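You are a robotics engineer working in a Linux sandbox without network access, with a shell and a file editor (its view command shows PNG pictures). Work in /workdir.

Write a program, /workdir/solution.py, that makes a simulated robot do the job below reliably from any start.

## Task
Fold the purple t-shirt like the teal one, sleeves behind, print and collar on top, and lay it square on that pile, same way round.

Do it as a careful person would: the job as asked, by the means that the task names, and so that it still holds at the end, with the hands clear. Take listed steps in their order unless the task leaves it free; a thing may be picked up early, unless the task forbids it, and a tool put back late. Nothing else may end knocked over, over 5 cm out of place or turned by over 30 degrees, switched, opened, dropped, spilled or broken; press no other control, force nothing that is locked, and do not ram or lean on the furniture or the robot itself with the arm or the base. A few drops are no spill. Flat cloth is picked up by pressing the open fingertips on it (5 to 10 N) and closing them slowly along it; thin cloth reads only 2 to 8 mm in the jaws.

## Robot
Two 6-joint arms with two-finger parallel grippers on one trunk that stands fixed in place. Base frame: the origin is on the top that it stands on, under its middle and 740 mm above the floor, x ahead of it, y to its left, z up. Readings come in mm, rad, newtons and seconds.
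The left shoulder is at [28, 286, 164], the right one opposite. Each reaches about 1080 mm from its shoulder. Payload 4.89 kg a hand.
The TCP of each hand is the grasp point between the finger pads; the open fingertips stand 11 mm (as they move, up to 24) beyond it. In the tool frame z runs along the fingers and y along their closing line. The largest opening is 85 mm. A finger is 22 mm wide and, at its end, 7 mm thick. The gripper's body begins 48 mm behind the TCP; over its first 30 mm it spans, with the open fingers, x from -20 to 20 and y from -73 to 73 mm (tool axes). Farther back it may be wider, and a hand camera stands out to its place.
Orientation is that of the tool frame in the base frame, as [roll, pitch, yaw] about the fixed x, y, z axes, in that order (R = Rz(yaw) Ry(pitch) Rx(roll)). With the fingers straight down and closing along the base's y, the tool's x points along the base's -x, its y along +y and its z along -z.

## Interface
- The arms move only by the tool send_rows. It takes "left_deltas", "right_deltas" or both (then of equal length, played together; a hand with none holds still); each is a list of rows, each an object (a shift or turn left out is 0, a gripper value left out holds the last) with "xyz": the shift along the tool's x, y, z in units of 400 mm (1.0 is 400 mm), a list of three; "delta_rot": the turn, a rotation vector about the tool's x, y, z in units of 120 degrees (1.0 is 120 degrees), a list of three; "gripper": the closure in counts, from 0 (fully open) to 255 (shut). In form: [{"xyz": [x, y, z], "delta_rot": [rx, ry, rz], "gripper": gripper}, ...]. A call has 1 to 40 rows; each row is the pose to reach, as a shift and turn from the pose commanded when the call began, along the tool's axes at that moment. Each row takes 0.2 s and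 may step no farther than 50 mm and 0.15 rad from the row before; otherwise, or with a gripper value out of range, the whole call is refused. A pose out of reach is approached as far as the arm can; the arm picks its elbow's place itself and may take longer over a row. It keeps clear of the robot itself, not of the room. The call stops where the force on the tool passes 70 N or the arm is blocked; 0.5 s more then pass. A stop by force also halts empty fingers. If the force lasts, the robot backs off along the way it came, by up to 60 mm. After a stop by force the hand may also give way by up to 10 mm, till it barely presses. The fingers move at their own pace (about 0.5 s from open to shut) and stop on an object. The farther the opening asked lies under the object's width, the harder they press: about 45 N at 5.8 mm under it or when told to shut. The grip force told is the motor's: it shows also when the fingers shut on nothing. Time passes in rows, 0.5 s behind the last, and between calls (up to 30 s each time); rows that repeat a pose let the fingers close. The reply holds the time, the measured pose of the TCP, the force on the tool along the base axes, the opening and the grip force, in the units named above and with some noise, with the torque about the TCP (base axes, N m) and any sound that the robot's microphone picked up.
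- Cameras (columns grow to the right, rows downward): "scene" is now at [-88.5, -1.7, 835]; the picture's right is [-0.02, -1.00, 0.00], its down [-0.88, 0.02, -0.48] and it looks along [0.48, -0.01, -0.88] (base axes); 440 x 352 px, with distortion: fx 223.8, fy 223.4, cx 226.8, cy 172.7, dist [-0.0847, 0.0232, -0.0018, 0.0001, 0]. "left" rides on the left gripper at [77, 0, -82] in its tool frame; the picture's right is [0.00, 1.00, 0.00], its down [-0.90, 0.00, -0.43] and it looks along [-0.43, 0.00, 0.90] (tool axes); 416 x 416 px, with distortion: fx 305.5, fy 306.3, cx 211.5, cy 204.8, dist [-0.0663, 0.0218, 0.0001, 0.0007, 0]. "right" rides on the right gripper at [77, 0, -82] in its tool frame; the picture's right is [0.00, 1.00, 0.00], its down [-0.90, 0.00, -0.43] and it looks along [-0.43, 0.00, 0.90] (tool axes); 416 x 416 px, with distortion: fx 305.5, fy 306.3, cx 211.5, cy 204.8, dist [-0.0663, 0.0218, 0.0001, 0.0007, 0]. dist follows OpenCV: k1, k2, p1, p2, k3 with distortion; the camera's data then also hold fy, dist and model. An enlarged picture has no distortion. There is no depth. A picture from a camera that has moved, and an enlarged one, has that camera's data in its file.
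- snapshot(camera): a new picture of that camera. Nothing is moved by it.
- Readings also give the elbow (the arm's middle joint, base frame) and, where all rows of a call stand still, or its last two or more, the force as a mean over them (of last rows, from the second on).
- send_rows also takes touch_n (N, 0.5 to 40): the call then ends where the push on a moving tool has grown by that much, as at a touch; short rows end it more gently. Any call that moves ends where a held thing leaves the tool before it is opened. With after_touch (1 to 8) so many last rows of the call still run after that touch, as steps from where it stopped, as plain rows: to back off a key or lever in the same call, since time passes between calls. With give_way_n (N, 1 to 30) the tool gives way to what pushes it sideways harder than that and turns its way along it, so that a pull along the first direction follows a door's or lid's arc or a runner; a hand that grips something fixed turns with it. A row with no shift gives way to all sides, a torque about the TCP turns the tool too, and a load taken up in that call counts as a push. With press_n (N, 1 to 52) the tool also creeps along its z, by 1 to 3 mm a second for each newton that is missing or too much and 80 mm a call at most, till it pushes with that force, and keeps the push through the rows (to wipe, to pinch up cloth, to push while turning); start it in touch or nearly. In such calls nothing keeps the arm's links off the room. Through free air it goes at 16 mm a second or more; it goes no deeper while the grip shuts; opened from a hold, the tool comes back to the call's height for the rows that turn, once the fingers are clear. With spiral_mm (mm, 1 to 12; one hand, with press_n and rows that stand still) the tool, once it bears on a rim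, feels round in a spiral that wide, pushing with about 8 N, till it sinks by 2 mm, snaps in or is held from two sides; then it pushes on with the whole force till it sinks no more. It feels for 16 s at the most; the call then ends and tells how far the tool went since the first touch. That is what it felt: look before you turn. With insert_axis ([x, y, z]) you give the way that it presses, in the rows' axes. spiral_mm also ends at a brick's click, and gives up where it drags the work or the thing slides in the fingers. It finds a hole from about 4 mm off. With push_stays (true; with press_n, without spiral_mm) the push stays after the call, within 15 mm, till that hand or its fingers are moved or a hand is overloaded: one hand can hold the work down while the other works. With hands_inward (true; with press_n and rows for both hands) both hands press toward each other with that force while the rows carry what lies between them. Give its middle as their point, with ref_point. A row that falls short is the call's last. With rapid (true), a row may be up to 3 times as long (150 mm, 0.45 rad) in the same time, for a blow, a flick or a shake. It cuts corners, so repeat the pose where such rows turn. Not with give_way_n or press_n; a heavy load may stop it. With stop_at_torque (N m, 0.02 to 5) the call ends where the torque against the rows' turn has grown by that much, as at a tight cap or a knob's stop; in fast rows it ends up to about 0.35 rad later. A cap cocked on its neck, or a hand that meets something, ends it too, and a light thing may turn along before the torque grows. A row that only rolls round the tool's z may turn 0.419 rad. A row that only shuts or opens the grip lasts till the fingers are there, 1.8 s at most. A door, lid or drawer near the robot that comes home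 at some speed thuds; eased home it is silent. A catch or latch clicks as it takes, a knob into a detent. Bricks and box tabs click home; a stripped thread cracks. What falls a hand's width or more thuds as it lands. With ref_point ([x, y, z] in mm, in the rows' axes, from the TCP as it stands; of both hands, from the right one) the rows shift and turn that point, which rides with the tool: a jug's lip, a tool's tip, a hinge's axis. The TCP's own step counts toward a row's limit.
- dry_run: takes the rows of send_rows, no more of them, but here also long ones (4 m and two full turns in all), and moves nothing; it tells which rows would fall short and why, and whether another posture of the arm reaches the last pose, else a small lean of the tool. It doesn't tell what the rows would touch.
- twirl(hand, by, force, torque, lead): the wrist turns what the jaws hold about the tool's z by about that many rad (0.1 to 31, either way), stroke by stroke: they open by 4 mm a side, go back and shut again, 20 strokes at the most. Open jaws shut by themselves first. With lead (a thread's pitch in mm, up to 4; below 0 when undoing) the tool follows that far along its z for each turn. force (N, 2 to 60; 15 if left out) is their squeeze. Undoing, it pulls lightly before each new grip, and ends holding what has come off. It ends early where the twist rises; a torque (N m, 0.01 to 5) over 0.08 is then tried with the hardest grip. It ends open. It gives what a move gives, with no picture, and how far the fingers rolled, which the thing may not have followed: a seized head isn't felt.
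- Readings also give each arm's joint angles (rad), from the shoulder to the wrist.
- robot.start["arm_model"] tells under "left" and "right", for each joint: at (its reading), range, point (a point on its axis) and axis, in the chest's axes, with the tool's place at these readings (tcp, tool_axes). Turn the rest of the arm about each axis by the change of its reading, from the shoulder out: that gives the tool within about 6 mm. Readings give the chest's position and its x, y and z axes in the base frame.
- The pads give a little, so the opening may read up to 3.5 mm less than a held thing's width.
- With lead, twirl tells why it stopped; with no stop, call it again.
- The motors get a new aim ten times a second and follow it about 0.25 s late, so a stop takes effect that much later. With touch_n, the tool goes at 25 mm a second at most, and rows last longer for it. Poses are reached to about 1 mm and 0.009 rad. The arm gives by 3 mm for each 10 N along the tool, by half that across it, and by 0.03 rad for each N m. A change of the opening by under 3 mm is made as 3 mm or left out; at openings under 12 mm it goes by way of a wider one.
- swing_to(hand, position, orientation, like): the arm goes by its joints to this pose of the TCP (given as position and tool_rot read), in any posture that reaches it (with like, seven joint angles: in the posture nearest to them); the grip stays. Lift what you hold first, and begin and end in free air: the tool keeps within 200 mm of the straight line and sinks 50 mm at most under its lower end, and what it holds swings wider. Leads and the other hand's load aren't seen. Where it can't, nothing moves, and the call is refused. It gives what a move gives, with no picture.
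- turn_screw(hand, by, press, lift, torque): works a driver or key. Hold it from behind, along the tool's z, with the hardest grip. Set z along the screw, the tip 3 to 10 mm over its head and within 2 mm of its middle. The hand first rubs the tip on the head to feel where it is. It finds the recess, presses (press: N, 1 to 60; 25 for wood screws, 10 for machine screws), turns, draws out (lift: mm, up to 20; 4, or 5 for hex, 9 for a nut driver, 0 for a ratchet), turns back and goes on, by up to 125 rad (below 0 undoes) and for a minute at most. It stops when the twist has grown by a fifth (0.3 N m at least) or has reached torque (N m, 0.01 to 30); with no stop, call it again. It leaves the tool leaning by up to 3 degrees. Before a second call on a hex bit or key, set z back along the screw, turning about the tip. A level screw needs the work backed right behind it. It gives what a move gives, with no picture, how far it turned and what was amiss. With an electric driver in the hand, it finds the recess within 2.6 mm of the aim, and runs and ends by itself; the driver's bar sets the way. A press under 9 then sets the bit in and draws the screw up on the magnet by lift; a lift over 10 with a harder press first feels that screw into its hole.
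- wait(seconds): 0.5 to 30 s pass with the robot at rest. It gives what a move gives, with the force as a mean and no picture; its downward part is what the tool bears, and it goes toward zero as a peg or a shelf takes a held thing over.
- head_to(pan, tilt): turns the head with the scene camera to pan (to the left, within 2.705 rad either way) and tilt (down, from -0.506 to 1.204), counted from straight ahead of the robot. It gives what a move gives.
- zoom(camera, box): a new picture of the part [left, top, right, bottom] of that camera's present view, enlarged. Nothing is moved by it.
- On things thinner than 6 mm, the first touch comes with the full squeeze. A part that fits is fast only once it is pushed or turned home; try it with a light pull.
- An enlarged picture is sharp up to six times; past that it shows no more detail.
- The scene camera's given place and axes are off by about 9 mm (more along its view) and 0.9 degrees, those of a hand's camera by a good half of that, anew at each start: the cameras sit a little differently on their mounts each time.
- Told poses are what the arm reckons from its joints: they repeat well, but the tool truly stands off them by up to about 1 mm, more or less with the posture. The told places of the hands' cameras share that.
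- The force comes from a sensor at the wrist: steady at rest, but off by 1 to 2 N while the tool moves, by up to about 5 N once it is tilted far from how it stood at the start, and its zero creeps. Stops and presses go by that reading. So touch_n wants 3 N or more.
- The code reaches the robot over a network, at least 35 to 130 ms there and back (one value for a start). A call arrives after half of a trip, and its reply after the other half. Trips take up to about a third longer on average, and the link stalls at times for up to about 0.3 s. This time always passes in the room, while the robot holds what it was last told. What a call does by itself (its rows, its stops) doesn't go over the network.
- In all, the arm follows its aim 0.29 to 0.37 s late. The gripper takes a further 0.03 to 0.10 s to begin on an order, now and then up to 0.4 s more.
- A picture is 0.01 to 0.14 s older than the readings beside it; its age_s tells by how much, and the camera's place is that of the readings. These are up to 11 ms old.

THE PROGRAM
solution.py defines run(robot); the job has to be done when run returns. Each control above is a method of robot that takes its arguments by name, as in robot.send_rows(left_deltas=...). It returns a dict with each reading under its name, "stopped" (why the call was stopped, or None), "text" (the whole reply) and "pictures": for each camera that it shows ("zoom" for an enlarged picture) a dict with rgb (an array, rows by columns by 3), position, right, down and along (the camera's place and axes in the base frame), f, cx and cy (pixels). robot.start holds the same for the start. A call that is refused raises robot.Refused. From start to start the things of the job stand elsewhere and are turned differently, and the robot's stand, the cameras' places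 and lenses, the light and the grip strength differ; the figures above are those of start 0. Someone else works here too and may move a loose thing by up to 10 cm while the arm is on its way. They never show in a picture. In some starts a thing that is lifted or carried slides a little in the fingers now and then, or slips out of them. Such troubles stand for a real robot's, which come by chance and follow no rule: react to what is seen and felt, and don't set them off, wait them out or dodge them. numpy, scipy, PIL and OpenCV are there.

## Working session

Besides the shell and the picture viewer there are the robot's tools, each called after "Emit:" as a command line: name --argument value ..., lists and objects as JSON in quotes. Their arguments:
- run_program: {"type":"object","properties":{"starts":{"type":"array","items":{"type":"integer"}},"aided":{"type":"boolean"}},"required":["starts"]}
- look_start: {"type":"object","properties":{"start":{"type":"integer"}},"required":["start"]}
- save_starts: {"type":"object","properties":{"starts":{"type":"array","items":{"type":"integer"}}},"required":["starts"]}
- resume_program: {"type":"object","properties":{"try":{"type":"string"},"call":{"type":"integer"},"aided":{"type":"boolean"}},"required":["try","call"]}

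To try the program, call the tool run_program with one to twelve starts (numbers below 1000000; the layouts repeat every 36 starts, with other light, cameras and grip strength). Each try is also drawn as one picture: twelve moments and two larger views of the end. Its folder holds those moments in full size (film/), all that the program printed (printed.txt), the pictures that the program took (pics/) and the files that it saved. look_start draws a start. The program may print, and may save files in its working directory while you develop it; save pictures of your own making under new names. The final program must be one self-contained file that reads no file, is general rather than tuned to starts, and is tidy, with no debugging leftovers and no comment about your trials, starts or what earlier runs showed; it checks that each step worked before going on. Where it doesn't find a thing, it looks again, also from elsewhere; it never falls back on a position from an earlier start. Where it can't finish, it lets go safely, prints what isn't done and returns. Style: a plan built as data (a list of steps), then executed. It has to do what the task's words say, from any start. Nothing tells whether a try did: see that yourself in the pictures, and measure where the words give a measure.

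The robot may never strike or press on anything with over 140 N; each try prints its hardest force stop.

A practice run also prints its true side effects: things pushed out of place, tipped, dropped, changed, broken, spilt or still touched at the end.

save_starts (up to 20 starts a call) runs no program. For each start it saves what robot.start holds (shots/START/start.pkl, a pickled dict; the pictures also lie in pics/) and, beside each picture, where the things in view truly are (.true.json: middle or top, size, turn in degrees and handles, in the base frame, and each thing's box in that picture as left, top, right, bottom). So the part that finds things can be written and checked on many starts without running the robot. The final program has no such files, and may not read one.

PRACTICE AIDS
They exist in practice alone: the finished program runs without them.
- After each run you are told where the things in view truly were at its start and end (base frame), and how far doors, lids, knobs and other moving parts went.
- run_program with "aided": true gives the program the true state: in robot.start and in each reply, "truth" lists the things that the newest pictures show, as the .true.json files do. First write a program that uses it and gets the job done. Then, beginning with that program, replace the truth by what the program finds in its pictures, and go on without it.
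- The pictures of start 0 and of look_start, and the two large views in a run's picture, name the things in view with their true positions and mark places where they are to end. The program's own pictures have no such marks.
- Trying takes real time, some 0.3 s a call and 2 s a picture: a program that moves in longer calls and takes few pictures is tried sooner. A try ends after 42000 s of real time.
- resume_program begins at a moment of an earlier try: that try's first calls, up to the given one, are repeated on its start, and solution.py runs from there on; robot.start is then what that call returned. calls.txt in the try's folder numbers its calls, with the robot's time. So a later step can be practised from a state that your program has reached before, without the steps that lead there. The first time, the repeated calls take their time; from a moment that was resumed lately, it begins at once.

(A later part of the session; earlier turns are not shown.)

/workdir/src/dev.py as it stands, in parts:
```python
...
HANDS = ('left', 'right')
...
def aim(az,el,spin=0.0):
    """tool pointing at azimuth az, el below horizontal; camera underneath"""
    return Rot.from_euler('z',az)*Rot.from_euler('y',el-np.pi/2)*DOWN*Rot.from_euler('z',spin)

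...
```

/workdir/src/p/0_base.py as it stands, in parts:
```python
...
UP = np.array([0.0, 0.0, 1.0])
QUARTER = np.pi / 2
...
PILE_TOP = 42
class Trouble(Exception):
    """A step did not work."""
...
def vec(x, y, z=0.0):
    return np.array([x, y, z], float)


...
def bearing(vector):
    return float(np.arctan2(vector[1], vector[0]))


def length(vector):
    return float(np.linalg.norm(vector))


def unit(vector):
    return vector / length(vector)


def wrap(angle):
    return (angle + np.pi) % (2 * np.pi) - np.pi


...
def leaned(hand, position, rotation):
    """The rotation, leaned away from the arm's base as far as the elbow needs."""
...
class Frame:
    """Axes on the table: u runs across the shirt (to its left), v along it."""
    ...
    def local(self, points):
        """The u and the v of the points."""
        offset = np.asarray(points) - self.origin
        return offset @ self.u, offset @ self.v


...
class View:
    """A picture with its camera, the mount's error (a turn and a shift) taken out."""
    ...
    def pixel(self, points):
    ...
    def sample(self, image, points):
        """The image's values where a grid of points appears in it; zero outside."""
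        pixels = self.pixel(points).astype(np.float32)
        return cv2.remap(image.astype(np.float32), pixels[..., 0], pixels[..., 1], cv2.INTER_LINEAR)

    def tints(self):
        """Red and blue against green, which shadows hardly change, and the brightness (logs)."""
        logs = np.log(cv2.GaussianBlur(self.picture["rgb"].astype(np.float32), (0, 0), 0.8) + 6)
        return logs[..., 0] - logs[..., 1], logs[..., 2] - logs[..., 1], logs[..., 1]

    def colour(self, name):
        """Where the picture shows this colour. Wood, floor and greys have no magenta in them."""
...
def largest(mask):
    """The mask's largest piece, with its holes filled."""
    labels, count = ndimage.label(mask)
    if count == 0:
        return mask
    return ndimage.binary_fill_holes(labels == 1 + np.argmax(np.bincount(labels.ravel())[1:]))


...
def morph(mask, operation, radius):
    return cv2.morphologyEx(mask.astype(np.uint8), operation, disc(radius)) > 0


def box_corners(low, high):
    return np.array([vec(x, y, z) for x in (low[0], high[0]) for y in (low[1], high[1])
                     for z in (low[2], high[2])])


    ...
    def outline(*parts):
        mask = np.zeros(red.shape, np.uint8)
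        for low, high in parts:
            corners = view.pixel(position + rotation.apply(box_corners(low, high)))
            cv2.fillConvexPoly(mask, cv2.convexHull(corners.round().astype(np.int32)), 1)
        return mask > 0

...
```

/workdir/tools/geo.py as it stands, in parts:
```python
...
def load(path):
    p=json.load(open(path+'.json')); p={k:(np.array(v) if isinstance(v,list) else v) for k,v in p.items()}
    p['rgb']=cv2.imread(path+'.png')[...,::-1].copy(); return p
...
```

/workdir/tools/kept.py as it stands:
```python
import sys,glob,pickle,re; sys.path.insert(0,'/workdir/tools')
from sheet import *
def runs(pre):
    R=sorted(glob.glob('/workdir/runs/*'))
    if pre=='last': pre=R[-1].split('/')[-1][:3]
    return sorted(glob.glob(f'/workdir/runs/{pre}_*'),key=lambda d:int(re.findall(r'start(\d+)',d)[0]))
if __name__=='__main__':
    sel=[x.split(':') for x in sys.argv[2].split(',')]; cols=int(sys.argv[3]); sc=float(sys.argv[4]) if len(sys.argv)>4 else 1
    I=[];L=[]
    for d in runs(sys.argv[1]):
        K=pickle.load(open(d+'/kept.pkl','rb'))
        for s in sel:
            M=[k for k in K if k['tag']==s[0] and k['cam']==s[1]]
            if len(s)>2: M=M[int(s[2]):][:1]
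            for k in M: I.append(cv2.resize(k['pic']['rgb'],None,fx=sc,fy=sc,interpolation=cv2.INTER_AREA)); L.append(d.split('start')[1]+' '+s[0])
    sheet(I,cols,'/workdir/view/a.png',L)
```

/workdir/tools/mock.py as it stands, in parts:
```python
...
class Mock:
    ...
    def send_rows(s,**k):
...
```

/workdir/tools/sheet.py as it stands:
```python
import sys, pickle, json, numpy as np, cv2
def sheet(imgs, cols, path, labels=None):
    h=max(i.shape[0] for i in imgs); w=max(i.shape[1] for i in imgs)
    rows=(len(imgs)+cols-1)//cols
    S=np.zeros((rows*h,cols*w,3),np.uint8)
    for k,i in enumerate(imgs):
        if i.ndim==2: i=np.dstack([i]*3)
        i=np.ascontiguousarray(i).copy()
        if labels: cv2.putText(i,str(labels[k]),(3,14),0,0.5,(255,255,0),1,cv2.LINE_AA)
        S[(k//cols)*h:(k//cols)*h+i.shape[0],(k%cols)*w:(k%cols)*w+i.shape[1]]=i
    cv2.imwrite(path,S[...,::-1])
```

View /workdir/view/a.png

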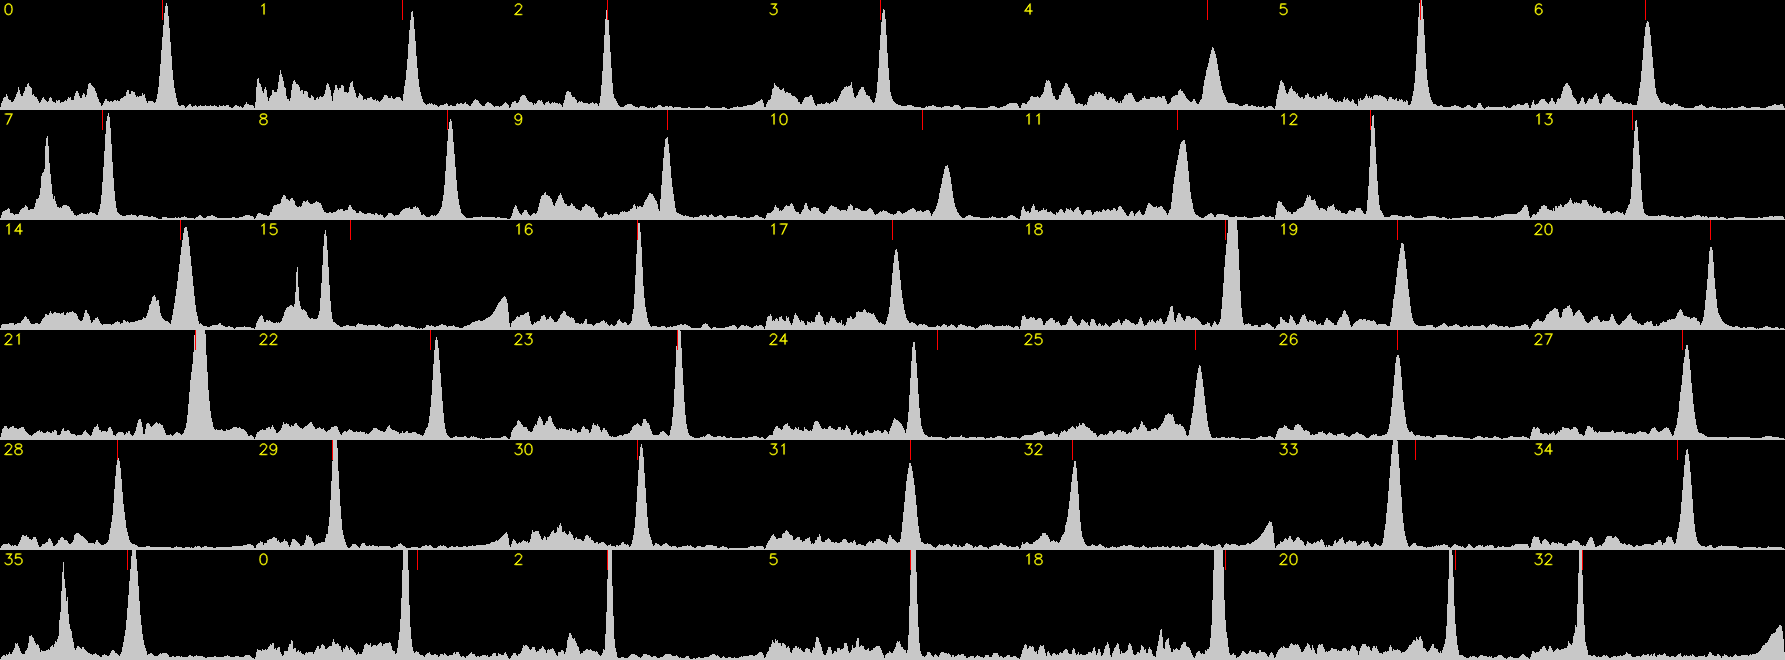

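```bash
cd /workdir && cat > src/p/1_find.py <<'EOF'

# ---------------------------------------------------------------- things on the table

Pile = namedtuple("Pile", "frame width length")  # the frame's v points to the collar


def grid(xs, ys, z=0.0):
    return np.stack(np.broadcast_arrays(xs[:, None], ys[None, :], float(z)), -1)


class Outline:
    """The largest piece of a level plane that a mask in a picture covers."""

    CELL = 1.5
    GRID = grid(np.arange(-150, 780, CELL), np.arange(-560, 620, CELL))

    def __init__(self, view, mask, height, name):
        self.view, self.height = view, height
        self.mask = largest(morph(self.lift(mask), cv2.MORPH_OPEN, 1))
        self.cells = self.GRID[self.mask]
        self.area = len(self.cells) * self.CELL ** 2
        if self.area < 8000:
            raise Trouble(f"the {name} is not in sight")
        rims, _ = cv2.findContours(self.mask.astype(np.uint8), cv2.RETR_EXTERNAL, cv2.CHAIN_APPROX_NONE)
        rim = max(rims, key=len)[:, 0]
        self.rim = self.GRID[rim[:, 1], rim[:, 0]]
        self.middle = self.cells.mean(0)

    def lift(self, image):
        """A mask of the picture, carried over to the plane."""
        return self.view.sample(image, self.GRID + self.height * UP) > 0.5

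    def covers(self, points):
        index = ((np.asarray(points) - self.GRID[0, 0]) / self.CELL).round().astype(int)
        rows, columns = self.mask.shape
        return self.mask[index[..., 0].clip(0, rows - 1), index[..., 1].clip(0, columns - 1)]

    def box(self, angle):
        """The tightest box around it, as (frame, width, length), with v within 45 degrees of angle."""
        (x, y), _, turn = cv2.minAreaRect(self.rim[:, :2].astype(np.float32))
        frame = Frame(vec(x, y), angle + wrap(4 * (np.radians(turn) - angle)) / 4)
        u, v = frame.local(self.rim)
        return frame, np.ptp(u), np.ptp(v)


def print_mask(view, cloth):
    """The pale print, in a picture in which cloth masks the shirt that bears it."""
    _, _, brightness = view.tints()
    gaps = morph(cloth, cv2.MORPH_CLOSE, view.picture["f"] / 70) & ~cloth
    red, _, _ = view.tints()
    pale = (brightness > np.median(brightness[cloth]) + 0.55) & (red < 0.2)
    return gaps & pale


def find_table_edge(view):
    """The x of the table's far edge: the sharpest change of colour that runs right across."""
    xs = np.arange(250.0, 760.0, 2.0)
    points = grid(xs, np.arange(-280.0, 281.0, 4.0))
    clothes = view.colour("purple") | view.colour("teal") | view.colour("yellow")
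    hidden = morph(view.sample(clothes, points) > 0.5, cv2.MORPH_DILATE, 6)
    colours = np.stack([view.sample(tint, points) for tint in view.tints()], -1) * (4, 4, 1)
    change = ndimage.gaussian_filter(colours, (2, 2, 0), order=(1, 0, 0)) * ~hidden[..., None]
    strength = np.linalg.norm(np.median(change, axis=1), axis=1)
    if strength.max() < 0.012:
        raise Trouble("the table's far edge is not in sight")
    return xs[strength.argmax()]


def find_pile(view):
    """The teal shirt. The yellow bud of its print points to the collar."""
    teal = Outline(view, view.colour("teal"), PILE_TOP - 8, "teal shirt")
    bud = teal.lift(view.colour("yellow")) & morph(teal.mask, cv2.MORPH_ERODE, 10)
    leaves = teal.mask & ~teal.lift(view.colour("teal")) & morph(teal.mask, cv2.MORPH_ERODE, 10)
    if bud.sum() < 15:
        raise Trouble("the teal shirt's print is not in sight")
    return Pile(*teal.box(bearing(teal.GRID[bud].mean(0) - teal.GRID[leaves].mean(0))))


Corner = namedtuple("Corner", "point edge inward score")


def find_corners(outline):
    """The outline's square corners, the cleanest first. Cuffs and hems have such corners.

    Each comes with the way along its straighter edge and the way from that edge into the cloth.
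    """
    rim = outline.rim[::2]
    fits = []
    for index, point in enumerate(rim):
        around = np.roll(rim, -index, axis=0) - point
        sides = []
        for side in (around, np.roll(around[::-1], 1, axis=0)):
            far = np.linalg.norm(side, axis=1)
            near, whole = side[:np.argmax(far > 22) + 1], side[:np.argmax(far > 60) + 1]
            sides.append((unit(near[-1]), unit(whole[-1]), np.abs(np.cross(near, unit(near[-1]))[:, 2]).max(),
                          np.abs(np.cross(whole, unit(whole[-1]))[:, 2]).max()))
        long, short = sorted(sides, key=lambda side: side[3])
        angle = np.arccos(np.clip(long[0] @ short[0], -1, 1))
        if angle < 2.3 and outline.covers(point + 8 * unit(long[0] + short[0])):
            inward = np.cross(UP, long[1])
            fits.append(Corner(point, long[1], inward * np.sign(inward @ short[0]),
                               long[3] + short[2] + 8 * abs(angle - QUARTER)))
    corners = []
    for fit in sorted(fits, key=lambda corner: corner.score):
        if all(length(fit.point - corner.point) > 35 for corner in corners):
            corners.append(fit)
    return corners

EOF
cat > /tmp/c.py <<'EOF'
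import sys,pickle,json,glob,time; sys.path.insert(0,'/workdir/tools')
from sheet import *; from kept import runs; from geo import load; from lay import EDGE
exec(open('/workdir/src/p/0_base.py').read()+open('/workdir/src/p/1_find.py').read())
I=[]
views=[(n,View(load(f'/workdir/shots/{n}/pics/000_scene'))) for n in range(36)]
for d in runs('011'):
    K=pickle.load(open(d+'/kept.pkl','rb')); views.append((int(d.split('start')[1]),View(K[1]['pic'],pickle.load(open(d+'/err.pkl','rb')))))
for j,(n,v) in enumerate(views):
    t0=time.time()
    try: P=find_pile(v); s=(P.frame.origin[:2].round(),round(np.degrees(wrap(P.frame.angle-QUARTER))),round(P.width),round(P.length))
    except Trouble as e: s=e
    o=Outline(v,v.colour('purple'),10,'s'); C=find_corners(o)
    print(n,find_table_edge(v),s,[round(c.score,1) for c in C[:3]],round(time.time()-t0,2))
    im=np.dstack([o.mask*120]*3).astype(np.uint8)
    px=lambda p: tuple(((p-o.GRID[0,0])/o.CELL).round().astype(int)[1::-1].tolist())
    for k,c in enumerate(C[:3]): cv2.line(im,px(c.point),px(c.point+40*c.edge),[(0,255,0),(255,0,0),(0,0,255)][k],2); cv2.line(im,px(c.point),px(c.point+15*c.inward),[(0,255,0),(255,0,0),(0,0,255)][k],2)
    x,y=px(o.middle); I.append(im[max(0,y-105):y+105,x-105:x+105][::-1,::-1])
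sheet(I,9,'/workdir/view/a.png',[n for n,v in views])
EOF
python3 /tmp/c.py
```

```text
0 582.0 (array([278., 272.]), 79, 183, 224) [np.float64(10.2), np.float64(11.1), np.float64(11.8)] 0.25
1 562.0 (array([320., 242.]), 107, 181, 221) [np.float64(9.1), np.float64(9.9), np.float64(10.8)] 0.22
2 442.0 (array([117., 228.]), 110, 179, 216) [np.float64(6.7), np.float64(8.7), np.float64(10.2)] 0.22
3 486.0 (array([282., 209.]), 122, 174, 214) [np.float64(9.4), np.float64(9.5), np.float64(11.8)] 0.2
4 634.0 the teal shirt's print is not in sight [np.float64(9.2), np.float64(11.4), np.float64(12.3)] 0.21
5 540.0 (array([276., 256.]), 104, 174, 212) [np.float64(10.0), np.float64(10.0), np.float64(12.2)] 0.21
6 484.0 (array([203., 158.]), 70, 177, 213) [np.float64(8.6), np.float64(10.3), np.float64(10.5)] 0.21
7 466.0 (array([217., 130.]), 82, 181, 216) [np.float64(7.4), np.float64(12.8), np.float64(13.1)] 0.2
8 640.0 (array([312., 286.]), 72, 179, 219) [np.float64(10.6), np.float64(12.0), np.float64(12.4)] 0.21
9 564.0 (array([253., 256.]), 82, 175, 213) [np.float64(10.2), np.float64(12.4), np.float64(13.5)] 0.21
10 610.0 the teal shirt's print is not in sight [np.float64(9.2), np.float64(10.4), np.float64(11.0)] 0.21
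11 576.0 (array([277., 302.]), 71, 182, 221) [np.float64(10.5), np.float64(10.6), np.float64(11.7)] 0.21
12 444.0 (array([205., 203.]), 73, 175, 211) [np.float64(8.2), np.float64(10.3), np.float64(11.4)] 0.22
13 462.0 (array([209., 220.]), 95, 179, 217) [np.float64(10.8), np.float64(11.6), np.float64(12.6)] 0.21
14 620.0 the teal shirt's print is not in sight [np.float64(10.8), np.float64(11.3), np.float64(11.3)] 0.21
15 390.0 (array([200., 218.]), 87, 178, 216) [np.float64(8.3), np.float64(10.7), np.float64(11.0)] 0.2
16 508.0 (array([307., 369.]), 117, 182, 221) [np.float64(9.0), np.float64(11.8), np.float64(12.9)] 0.21
17 512.0 the teal shirt's print is not in sight [np.float64(8.5), np.float64(9.0), np.float64(12.3)] 0.21
18 672.0 (array([ 276., -280.]), -120, 178, 217) [np.float64(10.1), np.float64(13.2), np.float64(13.3)] 0.2
19 504.0 the teal shirt's print is not in sight [np.float64(8.4), np.float64(9.4), np.float64(9.6)] 0.22
20 612.0 (array([428., 292.]), 90, 177, 216) [np.float64(9.9), np.float64(10.4), np.float64(12.2)] 0.21
21 646.0 (array([ 245., -238.]), -106, 178, 214) [np.float64(10.3), np.float64(10.9), np.float64(11.9)] 0.23
22 612.0 (array([295., 273.]), 78, 179, 215) [np.float64(7.1), np.float64(11.1), np.float64(11.4)] 0.21
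23 586.0 (array([261., 273.]), 107, 177, 217) [np.float64(9.7), np.float64(10.2), np.float64(10.7)] 0.21
24 546.0 (array([302., 318.]), 102, 177, 216) [np.float64(9.4), np.float64(10.5), np.float64(10.8)] 0.21
25 608.0 (array([314., 276.]), 83, 177, 211) [np.float64(8.3), np.float64(8.6), np.float64(10.5)] 0.2
26 494.0 the teal shirt's print is not in sight [np.float64(8.8), np.float64(9.1), np.float64(10.2)] 0.2
27 564.0 the teal shirt's print is not in sight [np.float64(10.2), np.float64(10.8), np.float64(11.6)] 0.21
28 484.0 the teal shirt's print is not in sight [np.float64(8.7), np.float64(9.0), np.float64(10.7)] 0.2
29 408.0 (array([246., 255.]), 93, 183, 221) [np.float64(11.1), np.float64(11.4), np.float64(12.0)] 0.2
30 512.0 (array([223., 200.]), 61, 179, 216) [np.float64(10.4), np.float64(10.7), np.float64(11.7)] 0.22
31 538.0 (array([285., 315.]), 107, 178, 214) [np.float64(10.3), np.float64(11.6), np.float64(12.2)] 0.21
32 360.0 the teal shirt's print is not in sight [np.float64(10.9), np.float64(11.4), np.float64(11.5)] 0.2
33 490.0 (array([319., 402.]), 87, 176, 211) [np.float64(8.4), np.float64(10.6), np.float64(11.4)] 0.2
34 564.0 (array([318., 381.]), 83, 182, 217) [np.float64(10.4), np.float64(11.2), np.float64(11.5)] 0.2
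35 518.0 (array([246., 209.]), 75, 182, 214) [np.float64(10.1), np.float64(10.7), np.float64(12.3)] 0.2
0 550.0 (array([256., 259.]), 80, 176, 219) [np.float64(9.5), np.float64(10.8), np.float64(12.2)] 0.16
2 448.0 (array([124., 217.]), 108, 177, 219) [np.float64(6.6), np.float64(10.2), np.float64(10.4)] 0.17
5 546.0 (array([283., 244.]), 104, 176, 219) [np.float64(7.2), np.float64(9.7), np.float64(10.1)] 0.16
18 648.0 (array([ 264., -273.]), -119, 178, 217) [np.float64(7.3), np.float64(11.1), np.float64(11.3)] 0.15
20 600.0 (array([419., 304.]), 90, 177, 218) [np.float64(7.7), np.float64(9.4), np.float64(12.2)] 0.16
32 350.0 (array([ 40., 216.]), 95, 177, 215) [np.float64(9.2), np.float64(10.2), np.float64(10.7)] 0.16
```

View /workdir/view/a.png

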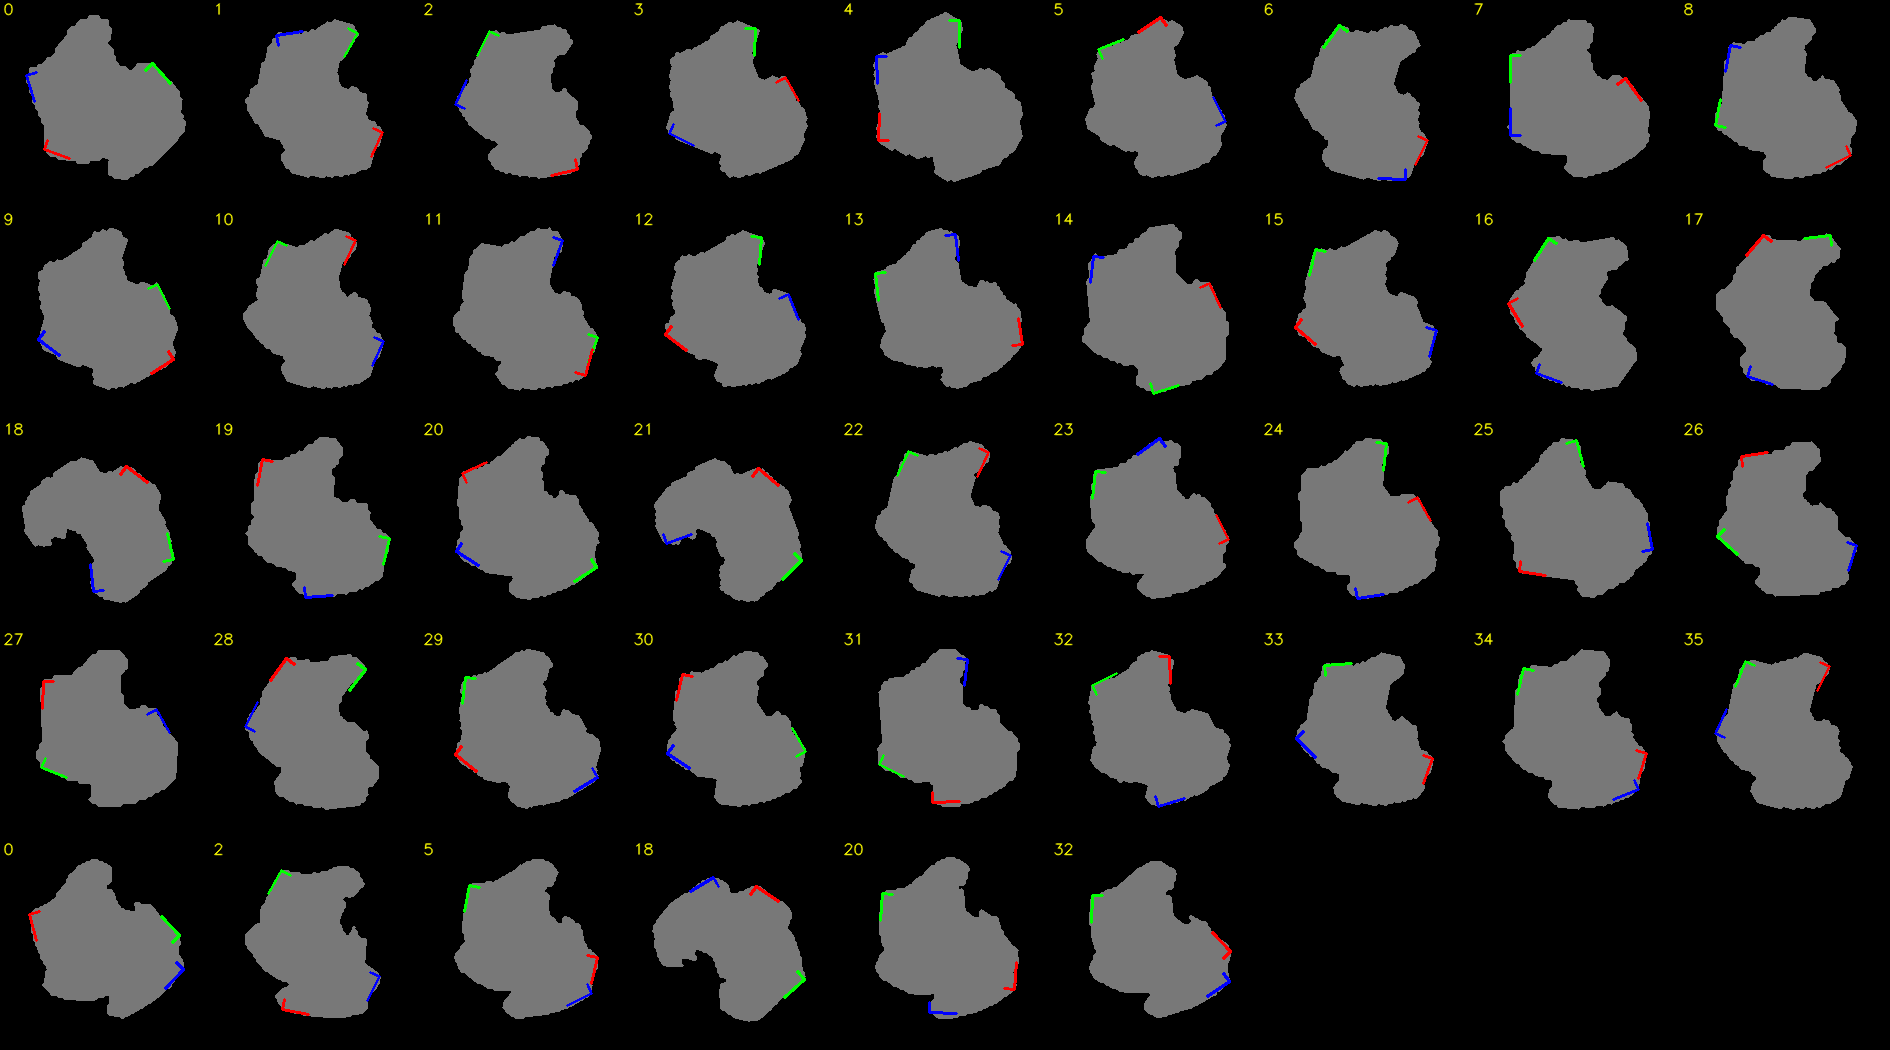

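```bash
cd /workdir && python3 - <<'EOF'
import re
s=open('src/p/1_find.py').read()
old=s[s.index('def find_pile'):s.index('Corner = namedtuple')]
new='''def find_pile(view):
    """The teal shirt. The yellow bud of its print points to the collar."""
    teal = Outline(view, view.colour("teal"), PILE_TOP - 8, "teal shirt")
    design = morph(teal.mask, cv2.MORPH_ERODE, 10) & ~teal.lift(view.colour("teal"))
    if design.sum() < 300:
        raise Trouble("the teal shirt's print is not in sight")
    points = teal.GRID[design]
    blue = view.sample(view.tints()[1], teal.GRID + PILE_TOP * UP)[design]
    bud = points[blue <= np.percentile(blue, 5)]
    return Pile(*teal.box(bearing(bud.mean(0) - points.mean(0))))


'''
open('src/p/1_find.py','w').write(s.replace(old,new))
EOF
cat > src/p/2_shape.py <<'EOF'

Body = namedtuple("Body", "frame corners widths")


def rim_span(outline, frame, stations):
    """The lowest and highest u of the outline at each of these v."""
    u, v = frame.local(outline.rim)
    near = np.abs(v - np.asarray(stations)[:, None]) < 4
    if not near.any(axis=1).all():
        raise Trouble("the shirt does not lie spread out")
    return np.where(near, u, np.inf).min(axis=1), np.where(near, u, -np.inf).max(axis=1)


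def find_body(outline, angle, reach):
    """The lower body of a shirt that runs roughly along angle from its hem, for at least reach.

    The frame starts in the middle of the hem; the corners are those at +u and at -u.
    """
    frame = Frame(outline.middle, angle)
    stations = np.arange(30.0, reach, 15.0)
    for _ in range(2):
        u, v = frame.local(outline.rim)
        corners = {side: outline.rim[np.argmax(side * u - v)] for side in (1, -1)}
        frame = Frame((corners[1] + corners[-1]) / 2, frame.angle)
        low, high = rim_span(outline, frame, stations)
        slope, offset = np.polyfit(stations, (low + high) / 2, 1)
        frame = Frame(frame.point(offset, 0), frame.angle + np.arctan(slope))
    return Body(frame, corners, high - low)

EOF
cat > src/p/3_rig.py <<'EOF'

# ---------------------------------------------------------------- the robot

PARKED = {hand: (vec(560, 170 * SIDE[hand], 380), aim(-1.0 * SIDE[hand])) for hand in HANDS}
EMPTY = 0.8  # the jaws read less than this with no cloth in them


class Rig:
    """Moves the hands through waypoints, each a dict of hand: (position, rotation or None)."""

    def __init__(self, robot):
        self.robot, self.reply = robot, robot.start
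        self.pose = {hand: self.measured(hand) for hand in HANDS}
        self.wish = {hand: self.pose[hand][1] for hand in HANDS}
        self.holding = set()
        self.head = None
        self.error = np.zeros(6)

    def measured(self, hand):
        return (np.array(self.reply[hand + "_position"], float),
                Rotation.from_euler("xyz", self.reply[hand + "_tool_rot"]))

    def position(self, hand):
        return self.pose[hand][0]

    def width(self, hand):
        return self.reply[hand + "_width"]

    def rows(self, waypoints, step, turn=0.145):
        """The waypoints cut into rows, and the rotations last asked for."""
        hands = [hand for hand in HANDS if any(hand in waypoint for waypoint in waypoints)]
        rows, wish = [{hand: self.pose[hand] for hand in hands}], dict(self.wish)
        for waypoint in waypoints:
            start, goal = rows[-1], dict(rows[-1])
            for hand, (position, rotation) in waypoint.items():
                wish[hand] = wish[hand] if rotation is None else rotation
                goal[hand] = position, leaned(hand, position, wish[hand])
            count = 1
            while True:
                part = [start] + [{hand: between(hand, start[hand], goal[hand], (k + 1) / count)
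                                   for hand in hands} for k in range(count)]
                excess = max(max(length(b[hand][0] - a[hand][0]) / step,
                                 (a[hand][1].inv() * b[hand][1]).magnitude() / turn)
                             for a, b in zip(part, part[1:]) for hand in hands)
                if excess <= 1:
                    break
                if count > 200:
                    raise Trouble("the way leads over an arm's base")
                count = max(count + 1, int(count * excess))
            rows += part[1:]
        return rows[1:], wish

    def deltas(self, rows, openings=()):
        """The rows as the robot takes them; openings are for the first rows, None for no change."""
        calls = {}
        for hand in rows[0]:
            position, rotation = self.pose[hand]
            deltas = [{"xyz": (rotation.inv().apply(row[hand][0] - position) / 400).tolist(),
                       "delta_rot": ((rotation.inv() * row[hand][1]).as_rotvec() / np.radians(120)).tolist()}
                      for row in rows]
            for delta, opening in zip(deltas, openings):
                if opening is not None:
                    delta["gripper"] = int(round(255 * (1 - opening / FULL_OPENING)))
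            calls[hand + "_deltas"] = deltas
        return calls

    def send(self, rows, openings=(), **options):
        """Plays the rows and checks that the hands arrived and still hold what they held."""
        for first in range(0, len(rows), 40):
            part = rows[first:first + 40]
            self.reply = self.robot.send_rows(**self.deltas(part, openings[first:]), **options)
            misses = []
            for hand, (position, rotation) in part[-1].items():
                reached = self.measured(hand)
                misses.append(length(reached[0] - position))
                turned = (reached[1].inv() * rotation).magnitude() > 0.03
                lost = options or self.reply["stopped"] or misses[-1] > 3 or turned
                self.pose[hand] = reached if lost else (position, rotation)
            slipped = {hand for hand in self.holding if self.width(hand) < EMPTY}
            self.holding -= slipped
            if slipped:
                raise Trouble(f"the cloth slipped out of the {' and the '.join(slipped)} hand")
            if not options and (self.reply["stopped"] or max(misses) > 12):
                raise Trouble(f"a move fell short ({self.reply['stopped'] or 'out of reach'})")

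    def move(self, *waypoints, step=48, opening=None, rest=0):
        rows, self.wish = self.rows(waypoints, step)
        self.send(rows + rows[-1:] * rest, [opening])

    def reaches(self, *waypoints):
        rows, _ = self.rows(waypoints, step=200, turn=0.6)
        keep = np.unique(np.linspace(0, len(rows) - 1, 40).round().astype(int))
        return "short" not in self.robot.dry_run(**self.deltas([rows[k] for k in keep]))["text"]

    def shut(self, hands, openings, **options):
        """Shuts the fingers by way of these openings and checks that there is cloth in them."""
        self.send([{hand: self.pose[hand] for hand in hands}] * len(openings), openings, **options)
        self.holding |= {hand for hand in hands if self.width(hand) >= EMPTY}
        if not self.holding.issuperset(hands):
            raise Trouble("the fingers shut on nothing")

    def pinch(self, hands, opening):
        """Picks up flat cloth: presses the open fingertips on it and closes them slowly."""
        self.shut(hands, [None, None] + list(np.linspace(opening, 0, 5)[1:]), press_n=7)

    def release(self, hands, opening, *waypoints):
        """Opens the fingers, lifts them clear and goes on through the waypoints."""
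        self.holding -= set(hands)
        self.send([{hand: self.pose[hand] for hand in hands}], [opening])
        self.move({hand: (self.position(hand) + 80 * UP, None) for hand in hands}, *waypoints)

    def park(self):
        """Takes both hands out of the scene camera's view of the table."""
        if any(length(self.position(hand) - PARKED[hand][0]) > 10 for hand in HANDS):
            self.move({hand: (at(self.position(hand), max(self.position(hand)[2], 160)), None)
                       for hand in HANDS}, PARKED)

    def zoom(self, points):
        """An enlarged picture of the scene camera that shows these points."""
        pixels = View(self.head).pixel(points)
        size = self.head["rgb"].shape[1::-1]
        box = np.concatenate([np.clip(pixels.min(0), 0, size), np.clip(pixels.max(0) + 1, 0, size)])
        return self.robot.zoom(camera="scene", box=[int(side) for side in box])["pictures"]["zoom"]

    def look(self, low, high):
        """The scene camera's view of the box between these corners."""
        return View(self.zoom(box_corners(low, high)), self.error)

    def hand_view(self, hand):
        return View(self.robot.snapshot(camera=hand)["pictures"][hand])


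def between(hand, start, goal, share):
    """The pose that lies this share of the way from start to goal."""
    position = start[0] + share * (goal[0] - start[0])
    rotation = start[1] * Rotation.from_rotvec(share * (start[1].inv() * goal[1]).as_rotvec())
    return position, leaned(hand, position, rotation)

EOF
python3 - <<'EOF'
import sys; sys.path.insert(0,'/workdir/tools')
from kept import *
K=pickle.load(open('/workdir/runs/010_start25/kept.pkl','rb'))
for k in K:
    if k['tag']=='flat' and k['cam']=='zscene': print(k['truth'])
EOF
grep -h -B1 -A3 "left the\|leaves\|slip" runs/0*/log.txt | head -20 | cut -c1-400
```

```text
{'name': 'purple t-shirt', 'centre': [383.0, -37.0, 5.0], 'corners': [[496.0, 205.0, 6.0], [165.0, 120.0, 9.0], [166.0, -191.0, 2.0], [504.0, -258.0, 21.0]], 'top_z': 28.0, 'own_corners': [[166.0, -191.0, 2.0], [165.0, 120.0, 9.0], [502.0, 197.0, 7.0], [500.0, -258.0, 11.0]], 'lies_open': 0.91, 'neck': [552.0, -32.0, 2.0]}
```

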